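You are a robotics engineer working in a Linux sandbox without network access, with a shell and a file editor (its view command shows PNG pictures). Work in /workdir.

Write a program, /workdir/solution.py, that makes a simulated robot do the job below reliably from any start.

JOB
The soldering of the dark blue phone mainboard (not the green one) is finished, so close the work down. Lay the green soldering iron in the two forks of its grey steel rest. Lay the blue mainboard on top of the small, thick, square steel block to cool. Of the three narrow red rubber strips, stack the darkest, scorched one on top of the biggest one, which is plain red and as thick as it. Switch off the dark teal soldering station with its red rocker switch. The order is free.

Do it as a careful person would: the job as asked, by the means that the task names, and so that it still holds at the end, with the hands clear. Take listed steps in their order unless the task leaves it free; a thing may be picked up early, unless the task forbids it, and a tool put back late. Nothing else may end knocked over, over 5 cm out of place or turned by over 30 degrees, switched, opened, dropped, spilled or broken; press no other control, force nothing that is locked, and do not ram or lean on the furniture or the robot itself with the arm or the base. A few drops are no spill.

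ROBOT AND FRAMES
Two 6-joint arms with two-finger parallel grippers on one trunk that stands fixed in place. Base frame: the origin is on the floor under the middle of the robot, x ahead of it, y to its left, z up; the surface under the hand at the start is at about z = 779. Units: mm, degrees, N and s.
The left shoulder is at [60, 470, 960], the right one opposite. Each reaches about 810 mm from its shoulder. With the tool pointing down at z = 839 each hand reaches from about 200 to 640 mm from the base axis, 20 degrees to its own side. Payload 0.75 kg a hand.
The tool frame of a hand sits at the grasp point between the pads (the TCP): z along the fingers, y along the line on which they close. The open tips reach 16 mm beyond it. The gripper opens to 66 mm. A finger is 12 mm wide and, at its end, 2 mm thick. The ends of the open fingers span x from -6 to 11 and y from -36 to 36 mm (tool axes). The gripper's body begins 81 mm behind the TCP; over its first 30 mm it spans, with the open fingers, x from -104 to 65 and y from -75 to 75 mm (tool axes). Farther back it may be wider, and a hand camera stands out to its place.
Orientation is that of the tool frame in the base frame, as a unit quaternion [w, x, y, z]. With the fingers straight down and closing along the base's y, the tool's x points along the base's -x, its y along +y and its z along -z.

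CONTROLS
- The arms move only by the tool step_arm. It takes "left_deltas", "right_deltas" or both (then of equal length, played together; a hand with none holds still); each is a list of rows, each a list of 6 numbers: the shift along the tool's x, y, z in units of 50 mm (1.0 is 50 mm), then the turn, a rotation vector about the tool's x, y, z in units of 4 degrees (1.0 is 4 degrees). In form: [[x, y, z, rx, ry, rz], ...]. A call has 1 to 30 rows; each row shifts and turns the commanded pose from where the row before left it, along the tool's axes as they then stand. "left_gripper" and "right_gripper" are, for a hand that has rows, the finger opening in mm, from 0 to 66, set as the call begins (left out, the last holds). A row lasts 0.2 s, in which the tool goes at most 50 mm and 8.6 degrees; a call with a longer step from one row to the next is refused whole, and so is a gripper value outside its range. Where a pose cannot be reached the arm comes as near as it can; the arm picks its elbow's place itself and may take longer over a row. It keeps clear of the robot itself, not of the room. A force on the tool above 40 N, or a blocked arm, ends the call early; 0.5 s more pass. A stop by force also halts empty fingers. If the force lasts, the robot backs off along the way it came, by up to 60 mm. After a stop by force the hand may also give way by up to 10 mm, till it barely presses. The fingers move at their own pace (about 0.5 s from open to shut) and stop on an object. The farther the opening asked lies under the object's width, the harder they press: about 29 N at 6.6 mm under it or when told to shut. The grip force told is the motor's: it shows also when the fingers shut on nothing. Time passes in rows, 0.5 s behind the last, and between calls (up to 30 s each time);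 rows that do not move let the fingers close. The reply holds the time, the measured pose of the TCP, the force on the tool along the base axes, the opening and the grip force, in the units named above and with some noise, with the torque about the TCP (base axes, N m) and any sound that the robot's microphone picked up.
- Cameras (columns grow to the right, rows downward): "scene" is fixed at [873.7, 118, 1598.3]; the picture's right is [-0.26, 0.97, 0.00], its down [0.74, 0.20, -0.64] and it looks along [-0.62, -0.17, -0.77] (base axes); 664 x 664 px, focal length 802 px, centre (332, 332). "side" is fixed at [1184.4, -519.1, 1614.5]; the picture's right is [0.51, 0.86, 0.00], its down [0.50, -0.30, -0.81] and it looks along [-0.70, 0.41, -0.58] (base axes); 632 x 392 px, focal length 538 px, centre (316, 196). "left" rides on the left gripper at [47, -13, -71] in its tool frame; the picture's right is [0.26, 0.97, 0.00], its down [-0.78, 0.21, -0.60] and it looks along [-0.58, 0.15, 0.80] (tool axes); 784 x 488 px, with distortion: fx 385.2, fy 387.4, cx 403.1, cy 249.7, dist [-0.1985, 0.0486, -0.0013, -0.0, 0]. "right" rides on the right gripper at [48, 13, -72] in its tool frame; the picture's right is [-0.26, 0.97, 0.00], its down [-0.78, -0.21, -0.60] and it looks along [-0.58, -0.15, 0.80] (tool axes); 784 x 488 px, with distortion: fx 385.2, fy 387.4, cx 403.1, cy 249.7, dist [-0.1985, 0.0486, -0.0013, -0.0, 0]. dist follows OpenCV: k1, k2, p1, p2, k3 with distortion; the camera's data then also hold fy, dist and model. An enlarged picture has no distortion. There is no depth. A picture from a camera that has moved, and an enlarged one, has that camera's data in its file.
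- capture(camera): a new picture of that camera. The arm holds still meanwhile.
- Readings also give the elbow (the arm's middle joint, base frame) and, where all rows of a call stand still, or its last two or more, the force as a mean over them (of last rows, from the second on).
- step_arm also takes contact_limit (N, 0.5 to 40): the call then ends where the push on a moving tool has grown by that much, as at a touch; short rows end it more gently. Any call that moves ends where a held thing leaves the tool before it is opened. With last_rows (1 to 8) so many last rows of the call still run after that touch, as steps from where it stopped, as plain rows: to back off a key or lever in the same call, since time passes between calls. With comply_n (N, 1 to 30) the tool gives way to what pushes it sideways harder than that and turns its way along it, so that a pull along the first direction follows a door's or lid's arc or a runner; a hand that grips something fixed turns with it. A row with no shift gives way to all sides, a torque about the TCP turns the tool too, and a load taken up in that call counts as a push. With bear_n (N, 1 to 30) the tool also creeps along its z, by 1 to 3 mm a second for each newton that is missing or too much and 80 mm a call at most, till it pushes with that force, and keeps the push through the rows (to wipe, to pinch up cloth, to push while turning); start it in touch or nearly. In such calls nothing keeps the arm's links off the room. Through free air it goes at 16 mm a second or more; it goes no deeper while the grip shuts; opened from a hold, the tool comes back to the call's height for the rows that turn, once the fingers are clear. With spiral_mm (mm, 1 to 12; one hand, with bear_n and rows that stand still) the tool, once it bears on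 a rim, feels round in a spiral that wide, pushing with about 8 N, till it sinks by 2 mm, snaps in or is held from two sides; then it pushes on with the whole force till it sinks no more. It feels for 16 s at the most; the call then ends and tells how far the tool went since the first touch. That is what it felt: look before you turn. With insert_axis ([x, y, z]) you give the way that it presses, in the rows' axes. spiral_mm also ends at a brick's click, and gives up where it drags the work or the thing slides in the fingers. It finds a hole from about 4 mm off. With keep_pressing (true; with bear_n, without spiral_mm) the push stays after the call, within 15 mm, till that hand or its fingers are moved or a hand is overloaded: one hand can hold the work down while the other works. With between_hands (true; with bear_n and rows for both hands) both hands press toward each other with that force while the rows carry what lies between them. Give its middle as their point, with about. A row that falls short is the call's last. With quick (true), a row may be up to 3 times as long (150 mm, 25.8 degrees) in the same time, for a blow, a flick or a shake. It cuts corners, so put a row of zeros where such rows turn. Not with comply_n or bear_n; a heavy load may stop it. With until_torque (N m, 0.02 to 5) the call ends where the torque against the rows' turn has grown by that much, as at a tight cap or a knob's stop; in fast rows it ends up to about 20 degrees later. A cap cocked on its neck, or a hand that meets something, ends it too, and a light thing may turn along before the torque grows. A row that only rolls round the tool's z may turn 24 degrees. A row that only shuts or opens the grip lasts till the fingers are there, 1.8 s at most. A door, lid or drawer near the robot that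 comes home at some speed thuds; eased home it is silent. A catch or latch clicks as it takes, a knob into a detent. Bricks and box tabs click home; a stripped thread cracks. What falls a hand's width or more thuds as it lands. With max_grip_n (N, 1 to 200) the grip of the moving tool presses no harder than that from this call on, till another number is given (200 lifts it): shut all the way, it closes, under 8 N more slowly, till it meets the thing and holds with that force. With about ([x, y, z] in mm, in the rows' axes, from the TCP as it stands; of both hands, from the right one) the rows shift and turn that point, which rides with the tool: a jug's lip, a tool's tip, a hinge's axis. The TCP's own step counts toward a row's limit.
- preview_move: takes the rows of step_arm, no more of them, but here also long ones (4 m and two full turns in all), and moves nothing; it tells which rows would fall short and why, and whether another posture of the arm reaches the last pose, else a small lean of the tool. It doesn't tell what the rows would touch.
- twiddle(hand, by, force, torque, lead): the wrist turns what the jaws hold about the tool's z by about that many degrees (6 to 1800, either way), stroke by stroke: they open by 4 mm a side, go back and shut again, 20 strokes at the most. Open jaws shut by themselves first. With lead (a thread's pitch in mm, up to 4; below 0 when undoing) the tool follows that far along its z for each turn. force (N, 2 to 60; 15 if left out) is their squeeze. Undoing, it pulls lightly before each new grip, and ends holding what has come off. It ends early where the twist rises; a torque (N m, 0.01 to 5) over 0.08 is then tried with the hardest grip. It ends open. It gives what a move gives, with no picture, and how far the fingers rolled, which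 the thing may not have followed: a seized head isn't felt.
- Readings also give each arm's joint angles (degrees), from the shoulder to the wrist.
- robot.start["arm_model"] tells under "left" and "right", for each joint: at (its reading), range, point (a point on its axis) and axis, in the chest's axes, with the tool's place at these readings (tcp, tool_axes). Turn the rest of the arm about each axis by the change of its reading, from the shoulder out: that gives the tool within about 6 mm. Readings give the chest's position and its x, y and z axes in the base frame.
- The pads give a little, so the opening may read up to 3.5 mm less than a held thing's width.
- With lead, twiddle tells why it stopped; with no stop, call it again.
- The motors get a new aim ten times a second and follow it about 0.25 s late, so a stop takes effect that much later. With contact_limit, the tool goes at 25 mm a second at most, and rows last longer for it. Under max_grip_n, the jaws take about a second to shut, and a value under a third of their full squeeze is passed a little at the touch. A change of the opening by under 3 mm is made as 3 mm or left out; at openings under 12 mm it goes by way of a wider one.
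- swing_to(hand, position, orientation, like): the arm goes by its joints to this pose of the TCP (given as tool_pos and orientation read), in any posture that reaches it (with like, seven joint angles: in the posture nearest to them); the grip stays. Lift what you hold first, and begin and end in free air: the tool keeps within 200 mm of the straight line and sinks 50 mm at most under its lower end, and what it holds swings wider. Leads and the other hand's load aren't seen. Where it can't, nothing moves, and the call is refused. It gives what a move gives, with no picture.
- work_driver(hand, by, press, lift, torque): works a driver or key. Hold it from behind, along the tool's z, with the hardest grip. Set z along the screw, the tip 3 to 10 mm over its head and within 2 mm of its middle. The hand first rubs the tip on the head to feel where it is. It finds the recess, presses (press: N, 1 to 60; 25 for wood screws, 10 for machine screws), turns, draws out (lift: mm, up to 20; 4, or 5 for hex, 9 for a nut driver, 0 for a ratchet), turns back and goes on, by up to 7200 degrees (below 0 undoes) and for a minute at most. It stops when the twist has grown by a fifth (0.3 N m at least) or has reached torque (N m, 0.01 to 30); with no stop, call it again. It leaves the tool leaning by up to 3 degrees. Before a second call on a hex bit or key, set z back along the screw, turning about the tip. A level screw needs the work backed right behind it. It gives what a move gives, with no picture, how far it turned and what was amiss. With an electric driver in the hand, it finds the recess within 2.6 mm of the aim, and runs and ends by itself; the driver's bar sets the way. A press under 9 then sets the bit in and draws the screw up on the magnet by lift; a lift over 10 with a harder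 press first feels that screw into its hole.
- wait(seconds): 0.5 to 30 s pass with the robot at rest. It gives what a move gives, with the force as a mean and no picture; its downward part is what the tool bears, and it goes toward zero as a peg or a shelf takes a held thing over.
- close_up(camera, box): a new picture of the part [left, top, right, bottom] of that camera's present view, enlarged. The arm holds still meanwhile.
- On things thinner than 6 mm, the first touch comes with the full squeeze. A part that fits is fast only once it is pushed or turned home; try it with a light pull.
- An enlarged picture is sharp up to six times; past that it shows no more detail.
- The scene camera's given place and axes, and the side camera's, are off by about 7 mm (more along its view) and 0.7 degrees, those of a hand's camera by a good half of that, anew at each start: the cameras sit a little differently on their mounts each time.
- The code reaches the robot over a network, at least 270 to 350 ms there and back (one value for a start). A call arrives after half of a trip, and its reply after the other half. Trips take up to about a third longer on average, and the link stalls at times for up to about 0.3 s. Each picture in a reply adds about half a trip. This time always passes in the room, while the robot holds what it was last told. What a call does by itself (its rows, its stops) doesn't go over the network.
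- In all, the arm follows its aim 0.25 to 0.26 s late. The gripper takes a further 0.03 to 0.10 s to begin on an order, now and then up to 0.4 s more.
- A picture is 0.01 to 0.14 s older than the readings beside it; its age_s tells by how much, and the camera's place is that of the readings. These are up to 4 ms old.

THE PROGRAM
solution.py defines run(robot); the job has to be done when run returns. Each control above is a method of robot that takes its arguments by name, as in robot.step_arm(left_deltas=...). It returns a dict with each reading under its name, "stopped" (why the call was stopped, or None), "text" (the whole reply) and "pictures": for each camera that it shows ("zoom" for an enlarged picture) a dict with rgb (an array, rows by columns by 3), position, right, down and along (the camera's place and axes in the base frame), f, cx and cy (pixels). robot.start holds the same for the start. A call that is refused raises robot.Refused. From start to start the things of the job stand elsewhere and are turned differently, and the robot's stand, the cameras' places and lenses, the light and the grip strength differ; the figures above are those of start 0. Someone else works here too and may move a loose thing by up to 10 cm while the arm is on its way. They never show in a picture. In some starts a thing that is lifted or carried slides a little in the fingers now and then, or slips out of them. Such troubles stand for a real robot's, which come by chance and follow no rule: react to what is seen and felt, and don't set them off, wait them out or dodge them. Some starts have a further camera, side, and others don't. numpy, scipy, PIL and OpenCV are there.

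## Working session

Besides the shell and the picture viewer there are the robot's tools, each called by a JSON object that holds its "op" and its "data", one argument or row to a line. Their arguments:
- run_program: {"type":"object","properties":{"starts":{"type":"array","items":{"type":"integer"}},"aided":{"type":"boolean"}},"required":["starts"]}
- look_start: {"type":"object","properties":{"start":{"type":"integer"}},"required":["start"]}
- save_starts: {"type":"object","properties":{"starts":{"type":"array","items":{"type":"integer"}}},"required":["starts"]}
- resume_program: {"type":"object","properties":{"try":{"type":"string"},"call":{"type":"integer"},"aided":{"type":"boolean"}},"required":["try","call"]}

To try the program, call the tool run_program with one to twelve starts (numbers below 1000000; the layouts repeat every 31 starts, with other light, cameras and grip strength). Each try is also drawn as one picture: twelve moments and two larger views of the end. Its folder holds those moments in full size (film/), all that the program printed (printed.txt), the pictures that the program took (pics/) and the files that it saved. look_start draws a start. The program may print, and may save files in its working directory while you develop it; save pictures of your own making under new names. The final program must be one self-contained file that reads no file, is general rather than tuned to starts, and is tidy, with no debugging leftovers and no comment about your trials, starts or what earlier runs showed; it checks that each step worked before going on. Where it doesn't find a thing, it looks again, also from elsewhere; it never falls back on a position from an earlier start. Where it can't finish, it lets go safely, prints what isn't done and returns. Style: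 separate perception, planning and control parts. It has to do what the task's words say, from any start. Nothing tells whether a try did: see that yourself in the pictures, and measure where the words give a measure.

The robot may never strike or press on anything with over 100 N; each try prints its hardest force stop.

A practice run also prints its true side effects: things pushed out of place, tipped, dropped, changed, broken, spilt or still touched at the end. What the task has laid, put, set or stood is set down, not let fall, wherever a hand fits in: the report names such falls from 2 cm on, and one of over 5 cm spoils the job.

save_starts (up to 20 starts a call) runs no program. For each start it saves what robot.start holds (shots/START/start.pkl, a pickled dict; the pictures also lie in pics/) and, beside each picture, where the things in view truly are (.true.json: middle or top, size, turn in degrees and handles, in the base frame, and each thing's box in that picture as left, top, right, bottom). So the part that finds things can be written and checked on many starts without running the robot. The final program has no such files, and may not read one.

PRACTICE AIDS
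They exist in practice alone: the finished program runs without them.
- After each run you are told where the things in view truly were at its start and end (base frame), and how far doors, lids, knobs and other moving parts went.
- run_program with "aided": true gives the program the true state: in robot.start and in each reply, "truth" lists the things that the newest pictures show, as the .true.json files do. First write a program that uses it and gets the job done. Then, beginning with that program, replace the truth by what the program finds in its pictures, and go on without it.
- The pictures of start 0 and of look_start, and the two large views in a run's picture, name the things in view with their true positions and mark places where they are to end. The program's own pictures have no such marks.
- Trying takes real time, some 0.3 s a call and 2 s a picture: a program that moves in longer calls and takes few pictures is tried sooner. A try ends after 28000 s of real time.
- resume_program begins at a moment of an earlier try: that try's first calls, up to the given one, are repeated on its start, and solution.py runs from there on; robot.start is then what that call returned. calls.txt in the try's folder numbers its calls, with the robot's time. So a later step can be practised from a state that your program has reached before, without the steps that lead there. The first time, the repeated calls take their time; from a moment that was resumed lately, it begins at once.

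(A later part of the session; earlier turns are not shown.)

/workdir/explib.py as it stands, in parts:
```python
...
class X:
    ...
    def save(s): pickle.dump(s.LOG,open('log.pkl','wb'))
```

```bash
cd /workdir && sed -n 1366,1666p solution.py
```

```text
class Job:
    ATTEMPTS = 8
    SWITCH_WORDS = "the station switched off"

    def __init__(self, robot):
        self.robot = robot
        self.arms = {hand: Arm(robot, hand) for hand in HANDS}
        eye = np.array(robot.start["pictures"]["scene"]["position"])
        self.parking = {hand: plan_parking(arm, eye) for hand, arm in self.arms.items()}
        self.eyes = self.ground = None
        self.ready = []                 # the arms whose cameras are calibrated
        self.known = {}                 # where each kind of thing was last seen
        self.searches = Counter()
        self.misses = Counter()         # grips that failed, by task and by task and offset
        self.doubted = {}               # supports that the loaded hand did not see
        self.done = dict.fromkeys([task.words for task in TASKS] + [self.SWITCH_WORDS], False)

    # ----- getting about and looking

    def parked(self, arm):
        return np.linalg.norm(arm.pose.p - self.parking[arm.hand].p) < 80

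    def park(self, but=None):
        for arm in self.arms.values():
            if arm is not but and not self.parked(arm):
                arm.travel(self.parking[arm.hand], OPEN)

    def withdraw(self):
        """Lets go and lifts the hands clear; a hand that is stopped on the way tries once more."""
        for arm, _ in product(self.arms.values(), range(2)):
            if arm.pose.p[2] < SAFE_Z - 5:
                with suppress(Failed):
                    arm.back_off()

    def calibrate(self, arm):
        self.park(but=arm)
        snapshots = []
        for pose in survey_poses(arm.hand):
            arm.travel(pose, OPEN)
            snapshots.append(self.eyes.snapshot(arm))
            if len(snapshots) >= 4 and self.eyes.calibrate(arm, snapshots):
                return True
        return False

    def prepare(self):
        """Calibrates the cameras and looks the bench over. True if both hands are fit for work."""
        self.ready = []
        self.park()
        self.eyes = Eyes(self.robot, self.arms)
        ready = [arm for arm in self.arms.values() if self.calibrate(arm)]
        views = self.eyes.corrected(self.eyes.first)
        self.ground = Ground.of(views)
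        for kind in (REST, IRON, PLAIN, SCORCHED, BLOCK, BOARD, ROCKER):
            self.known[kind] = self.find(kind, views)
        self.ready = ready
        return len(ready) == len(HANDS)

    def find(self, kind, views, near=None):
        ground = self.ground
        for task in TASKS:
            if task.item is kind and self.known.get(task.support):
                ground = ground.under(self.known[task.support], task.seat)
        return find(kind, views, ground, near)

    def search_from_afar(self, kind):
        self.park()
        return self.find(kind, self.eyes.scene())

    def search_by_hand(self, kind):
        for arm in sorted(self.ready, key=self.parked):
            self.park(but=arm)
            for pose in survey_poses(arm.hand):
                arm.travel(pose, OPEN)
                thing = self.find(kind, [self.eyes.hand(arm)])
                if thing:
                    return thing
        return None

    def locate(self, kind):
        """Where the thing was last seen; if it is lost, the two ways to search take turns."""
        if not self.known.get(kind):
            ways = [self.search_from_afar, self.search_by_hand][::-1 if self.searches[kind] % 2 else 1]
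            self.searches[kind] += 1
            self.known[kind] = ways[0](kind) or ways[1](kind)
        if not self.known[kind]:
            raise Failed(f"the {kind.name} is nowhere to be seen")
        return self.known[kind]

    def lost(self, kind):
        """Forgets where the thing was, and returns the failure to raise."""
        self.known[kind] = None
        return Failed(f"the {kind.name} is not where it was")

    def inspect(self, arm, thing, heading):
        """Looks at a thing from straight above, and follows it if it lies a little elsewhere."""
        self.park(but=arm)
        for _ in range(3):
            arm.travel(lookout(thing.pose.p, heading), OPEN)
            view = self.eyes.hand(arm, learn=True)
            before, thing = thing, self.find(thing.kind, [view], thing.pose)
            if thing is None:
                raise self.lost(before.kind)
            self.known[thing.kind] = thing
            if thing.distance(before) < 25:
                break
        return thing, view

    def follow(self, arm, kind):
        """Checks with a new picture that the thing is still under the hand, and just where."""
        thing = refit(self.known[kind], [self.eyes.hand(arm)], LEVEL)
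        if not sighted(thing, 0.4, 0.8):
            raise self.lost(kind)
        self.known[kind] = thing
        return thing

    # ----- laying one thing on another

    def choose_grip(self, task, arms, views):
        thing, support = self.known[task.item], self.known[task.support]
        others = [other for other in self.known.values() if other and other is not thing]
        misses = [self.misses[task, offset] for offset in task.offsets]
        return plan_grip(task, arms, thing, support, np.add(clutter(task, thing, others, views), misses))

    def lay(self, task):
        """Brings the item to its support, unless it lies there already. True if it does."""
        support, thing = self.locate(task.support), self.locate(task.item)
        grip = self.choose_grip(task, self.ready, [])
        arm = self.arms[grip.hand]
        if not task.near(thing, support):
            self.inspect(arm, support, grip.heading(plan_goal(task, arm, grip, thing.pose, support)))
        thing, view = self.inspect(arm, thing, grip.heading(thing.pose))
        if self.lies_well(task, thing, view):
            return True
        grip = self.choose_grip(task, [arm], [view])
        origin = self.take(task, arm, grip)
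        try:
            goal = self.carry(task, arm, grip)
        except TROUBLES:
            if arm.holds(task.item):
                self.set_down(task, arm, origin)
            else:
                self.known[task.item] = None
            raise
        self.known[task.item] = None
        if not self.set_down(task, arm, grip.tool(goal)):
            self.known[task.support] = None
        return self.lies_well(task, *self.inspect(arm, Thing(task.item, goal), grip.heading(goal)))

    def lies_well(self, task, thing, view):
        """Whether the item lies on its support. What shows of the support round the item counts too."""
        support = self.locate(task.support)
        if task.near(thing, support):
            seen = refit_pushed(support, thing.covering(view))
            if sighted(seen, 0.1) and seen.distance(support) > 8:
                support = self.known[task.support] = seen
        return task.fulfilled(thing, support)

    def take(self, task, arm, grip):
        """Feels for what the item lies on, and grips it with the task's clearance. Returns the tool's pose."""
        arm.travel(grip.tool(self.known[task.item].pose).shifted(40 * UP), task.opening)
        arm.settle(grip.tool(self.follow(arm, task.item).pose).shifted(26 * UP))
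        thing, support = self.follow(arm, task.item), self.known[task.support]
        stacked = thing.pose.p[2] - task.item.depth > support.pose.p[2] - 1 and task.near(thing, support)
        floor = arm.touch(grip.tool(thing.pose), 8, 2 * self.misses[task] + (0 if stacked else 7), firm=1.0)
        if floor is not None:
            if floor > 6:
                self.misses[task, grip.hold[0]] += 3
                raise Failed(f"something is in the fingers' way beside the {task.item.name}")
            thing.pose = thing.pose.shifted((floor + task.clearance) * UP)
            if task.clearance:
                tool = grip.tool(thing.pose)
                arm.move(tool.shifted(16 * UP), 6)
                arm.touch(tool, 4, 0, firm=2.5)
        self.follow(arm, task.item)
        arm.grip(0, task.force)
        if not arm.holds(task.item):
            self.misses.update([task, (task, grip.hold[0])])
            raise Failed(f"the fingers missed the {task.item.name}")
        return arm.pose

    def feel(self, task, arm, grip, held):
        """Checks that the item is still in the fingers, and where.

        Returns its pose in tool axes, and the picture with the item marked as hidden."""
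        if not arm.holds(task.item):
            raise Failed(f"the {task.item.name} slipped out")
        view = self.eyes.hand(arm)
        thing = refit_held(Thing(task.item, arm.pose @ held), arm.pose, view)
        if sighted(thing, 0.4):
            held = arm.pose.inverse() @ thing.pose
            grip.hold[:2] = held.inner(TIP_MIDDLE)[:2]
        return held, Thing(task.item, arm.pose @ held).covering(view)

    def carry(self, task, arm, grip):
        """Brings the gripped item over its support, and returns the pose in which it is to lie."""
        thing, support = self.known[task.item], self.known[task.support]
        held = arm.pose.inverse() @ thing.pose
        arm.move(arm.pose.shifted(max(task.carry_z - thing.lowest, 15) * UP), 8)
        held, _ = self.feel(task, arm, grip, held)
        height = arm.pose.p[2] + task.carry_z - Thing(task.item, arm.pose @ held).lowest
        arm.rise(height)
        goal = plan_goal(task, arm, grip, thing.pose, support)
        if goal:
            stop, _ = plan_look(task, grip, arm.pose, goal)
            for pose in plan_approach(task, arm.pose, stop, support):
                arm.move(arm.within_reach(pose.at_height(height)), 14)
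            held, view = self.feel(task, arm, grip, held)
            goal = plan_goal(task, arm, grip, goal, self.recheck(support, view))
        if not goal:
            raise Failed(f"the {task.support.name} is out of reach")
        arm.settle(grip.tool(goal).at_height(height), 10, within=1.5)
        self.feel(task, arm, grip, held)
        return goal

    def recheck(self, support, view):
        """The support as the loaded hand sees it. Unseen, it counts only if a search found it there again."""
        seen = refit_pushed(support, view)
        if sighted(seen, 0.08, 0.8) and seen.distance(support) < 8:
            self.known[support.kind] = seen
            return seen
        doubted = self.doubted.get(support.kind)
        if doubted and doubted.distance(support) < 6:
            return support
        self.doubted[support.kind] = support
        raise self.lost(support.kind)

    @staticmethod
    def set_down(task, arm, tool):
        """Lowers the held item until it rests, and lets go. False if the support was not under it."""
        arm.settle(tool.at_height(max(arm.pose.p[2], tool.p[2] + 18)), 10)
        met = arm.touch(tool, 6, 8, firm=1.4)
        if met is not None:
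            arm.ease()
        arm.grip(task.opening)
        arm.move(arm.pose.shifted(40 * UP), 8)
        return met is not None and met > -5

    # ----- the switch

    def sight_rocker(self, arm, rocker):
        """The rocker with its +x toward the I, the O as the camera sees it, and the picture."""
        view = self.eyes.hand(arm)
        marks = rocker_marks(rocker, view)
        if marks is None:
            raise self.lost(ROCKER)
        axis = rocker.pose.R[:, 0] * np.sign(rocker.pose.R[:, 0] @ (marks[1] - marks[0]))
        return Thing(ROCKER, Pose(marks.mean(0), turn(bearing(axis) * UP))), marks[0], view

    def switch_off(self):
        """Presses the rocker's O end, placed from two pictures. True if the station's lamps are dark afterward."""
        rocker = self.locate(ROCKER)
        arm, tool = plan_press(self.ready, rocker.pose.p)
        watch = watch_pose(tool)
        self.park(but=arm)
        arm.travel(watch, OPEN)
        rocker, first, far = self.sight_rocker(arm, rocker)
        tool = tool.shifted(first - tool.outer(TIP_HEEL))
        arm.move(tool.shifted(24 * UP), 12, opening=0)
        rocker, second, near = self.sight_rocker(arm, rocker)
        ring, miss = crossing([far.pose.p, near.pose.p], [first, second])
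        if miss > 2.5 or abs(ring[2] - first[2]) > 12:
            raise self.lost(ROCKER)
        arm.press(tool.shifted(ring - 3.5 * rocker.pose.R[:, 0] - tool.outer(TIP_HEEL)))
        arm.move(arm.within_reach(watch), 15, OPEN)
        rocker, _, view = self.sight_rocker(arm, rocker)
        return lamp_lit(rocker, view) is False

    # ----- all of it

    def persist(self, step, *arguments, attempts=ATTEMPTS):
        """Repeats a step until it tells that it has worked."""
        for _ in range(attempts):
            try:
                if step(*arguments):
                    return True
            except TROUBLES as trouble:
                print("Trouble:", trouble)
                self.withdraw()
        return False

    def still_there(self, task):
        """Whether the scene camera shows the item where it was laid."""
        thing = self.known[task.item]
        x, y, _ = thing.pose.p
        views = self.eyes.scene([x - 60, x + 60, y - 60, y + 60])
        return bool(views) and sighted(refit(thing, views, LEVEL), 0.6)

    def do(self):
        self.persist(self.prepare, attempts=2)
        if not self.ready:
            raise Failed("neither hand's camera could be calibrated")
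        self.done[IRON_TASK.words] = self.persist(self.lay, IRON_TASK)
        self.done[self.SWITCH_WORDS] = self.persist(self.switch_off)
        for task in (STRIP_TASK, BOARD_TASK):
            self.done[task.words] = self.persist(self.lay, task)
        self.park()
        for task in [task for task in TASKS if not (self.done[task.words] and self.still_there(task))]:
            self.done[task.words] = self.persist(self.lay, task)
        self.park()
```

```bash
cd /workdir && for s in 68 74 77777 94; do echo "== $s"; ls runs/021_start$s/pics | grep png | tr '\n' ' '; echo; done; ls runs/021_start74/film
```

```text
== 68
000_left.png 000_right.png 000_scene.png 000_side.png 006_scene.png 007_zoom.png 008_zoom.png 009_zoom.png 010_zoom.png 011_zoom.png 012_zoom.png 013_zoom.png 014_zoom.png 015_zoom.png 016_zoom.png 017_zoom.png 019_zoom.png 023_left.png 025_left.png 028_left.png 031_left.png 038_right.png 040_right.png 043_right.png 046_right.png 049_right.png 051_right.png 054_right.png 056_right.png 075_right.png 083_zoom.png 084_zoom.png 085_zoom.png 086_zoom.png 087_zoom.png 088_zoom.png 090_zoom.png 091_zoom.png 092_zoom.png 093_zoom.png 094_zoom.png 095_zoom.png 099_right.png 101_right.png 104_right.png 106_right.png 126_right.png 130_right.png 133_right.png 135_right.png 152_right.png 155_right.png 157_right.png 169_right.png 175_left.png 177_left.png 180_left.png 184_left.png 201_left.png 205_left.png 207_left.png 209_left.png 223_left.png 226_left.png 228_left.png 230_left.png 232_left.png 242_left.png 245_left.png 247_left.png 250_left.png 266_left.png 270_zoom.png 271_zoom.png 272_zoom.png 
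== 74
000_left.png 000_right.png 000_scene.png 000_side.png 006_scene.png 007_zoom.png 008_zoom.png 009_zoom.png 010_zoom.png 011_zoom.png 012_zoom.png 013_zoom.png 014_zoom.png 018_left.png 020_left.png 023_left.png 026_left.png 033_right.png 035_right.png 038_right.png 041_right.png 044_right.png 046_right.png 049_right.png 052_right.png 074_right.png 077_right.png 081_right.png 084_right.png 100_right.png 103_right.png 105_right.png 116_right.png 122_left.png 124_left.png 127_left.png 129_left.png 149_left.png 152_left.png 155_left.png 157_left.png 173_left.png 176_left.png 178_left.png 180_left.png 182_left.png 193_left.png 197_left.png 199_left.png 204_zoom.png 205_zoom.png 206_zoom.png 207_zoom.png 208_zoom.png 210_zoom.png 211_zoom.png 212_zoom.png 215_left.png 217_left.png 219_left.png 223_left.png 233_left.png 237_left.png 239_left.png 241_left.png 255_left.png 258_zoom.png 259_zoom.png 260_zoom.png 
== 77777
000_left.png 000_right.png 000_scene.png 000_side.png 006_scene.png 007_zoom.png 008_zoom.png 009_zoom.png 010_zoom.png 011_zoom.png 012_zoom.png 016_left.png 018_left.png 021_left.png 023_left.png 030_right.png 032_right.png 035_right.png 038_right.png 041_right.png 043_right.png 047_right.png 049_right.png 071_right.png 075_right.png 079_right.png 082_right.png 098_right.png 100_right.png 103_right.png 116_right.png 122_left.png 124_left.png 127_left.png 132_left.png 149_left.png 152_left.png 155_left.png 157_left.png 171_left.png 174_left.png 176_left.png 178_left.png 180_left.png 191_left.png 194_left.png 200_zoom.png 201_zoom.png 202_zoom.png 203_zoom.png 204_zoom.png 205_zoom.png 209_left.png 211_left.png 213_left.png 218_left.png 230_left.png 233_left.png 235_left.png 238_left.png 252_left.png 255_zoom.png 256_zoom.png 257_zoom.png 
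== 94
000_left.png 000_right.png 000_scene.png 000_side.png 006_scene.png 007_zoom.png 008_zoom.png 009_zoom.png 010_zoom.png 011_zoom.png 012_zoom.png 013_zoom.png 014_zoom.png 018_left.png 020_left.png 023_left.png 026_left.png 033_right.png 035_right.png 038_right.png 041_right.png 044_right.png 046_right.png 049_right.png 052_right.png 073_right.png 076_right.png 080_right.png 083_right.png 099_right.png 102_right.png 104_right.png 117_right.png 123_left.png 125_left.png 128_left.png 130_left.png 150_left.png 153_left.png 156_left.png 158_left.png 173_left.png 176_left.png 178_left.png 180_left.png 182_left.png 194_left.png 197_left.png 199_left.png 203_left.png 219_left.png 222_zoom.png 223_zoom.png 224_zoom.png 
00_0s.png
01_19s.png
02_46s.png
03_80s.png
04_104s.png
05_125s.png
06_160s.png
07_188s.png
08_221s.png
09_259s.png
10_323s.png
11_375s.png
```

```bash
cd /workdir && python - <<'E'
from PIL import Image, ImageDraw
items=[("021_start74","197_left"),("021_start74","199_left"),("021_start74","215_left"),
       ("021_start77777","191_left"),("021_start77777","194_left"),("021_start77777","209_left"),
       ("021_start68","056_right"),("021_start68","075_right"),("021_start68","099_right")]
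W,H=522,325
im=Image.new("RGB",(3*W,3*H))
for i,(r,p) in enumerate(items):
    t=Image.open(f"runs/{r}/pics/{p}.png").convert("RGB").resize((W,H))
    ImageDraw.Draw(t).text((4,4),f"{r} {p}",fill=(255,255,0))
    im.paste(t,((i%3)*W,(i//3)*H))
im.save("/tmp/slips021.png")
E
```

```text
(no output)
```

View /tmp/slips021.png

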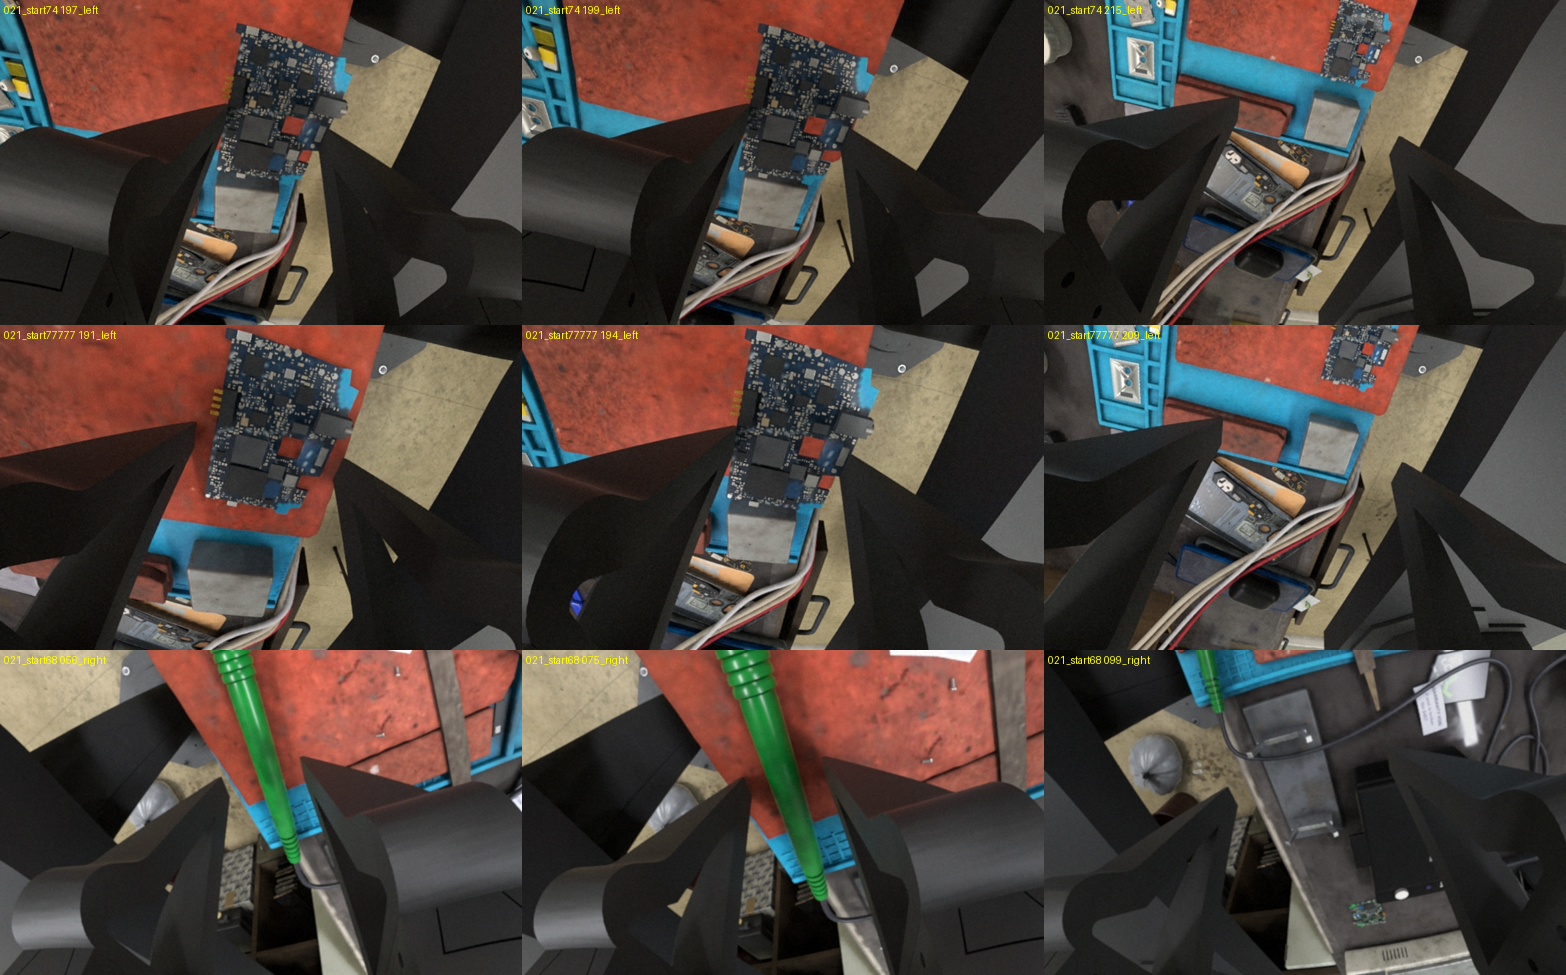

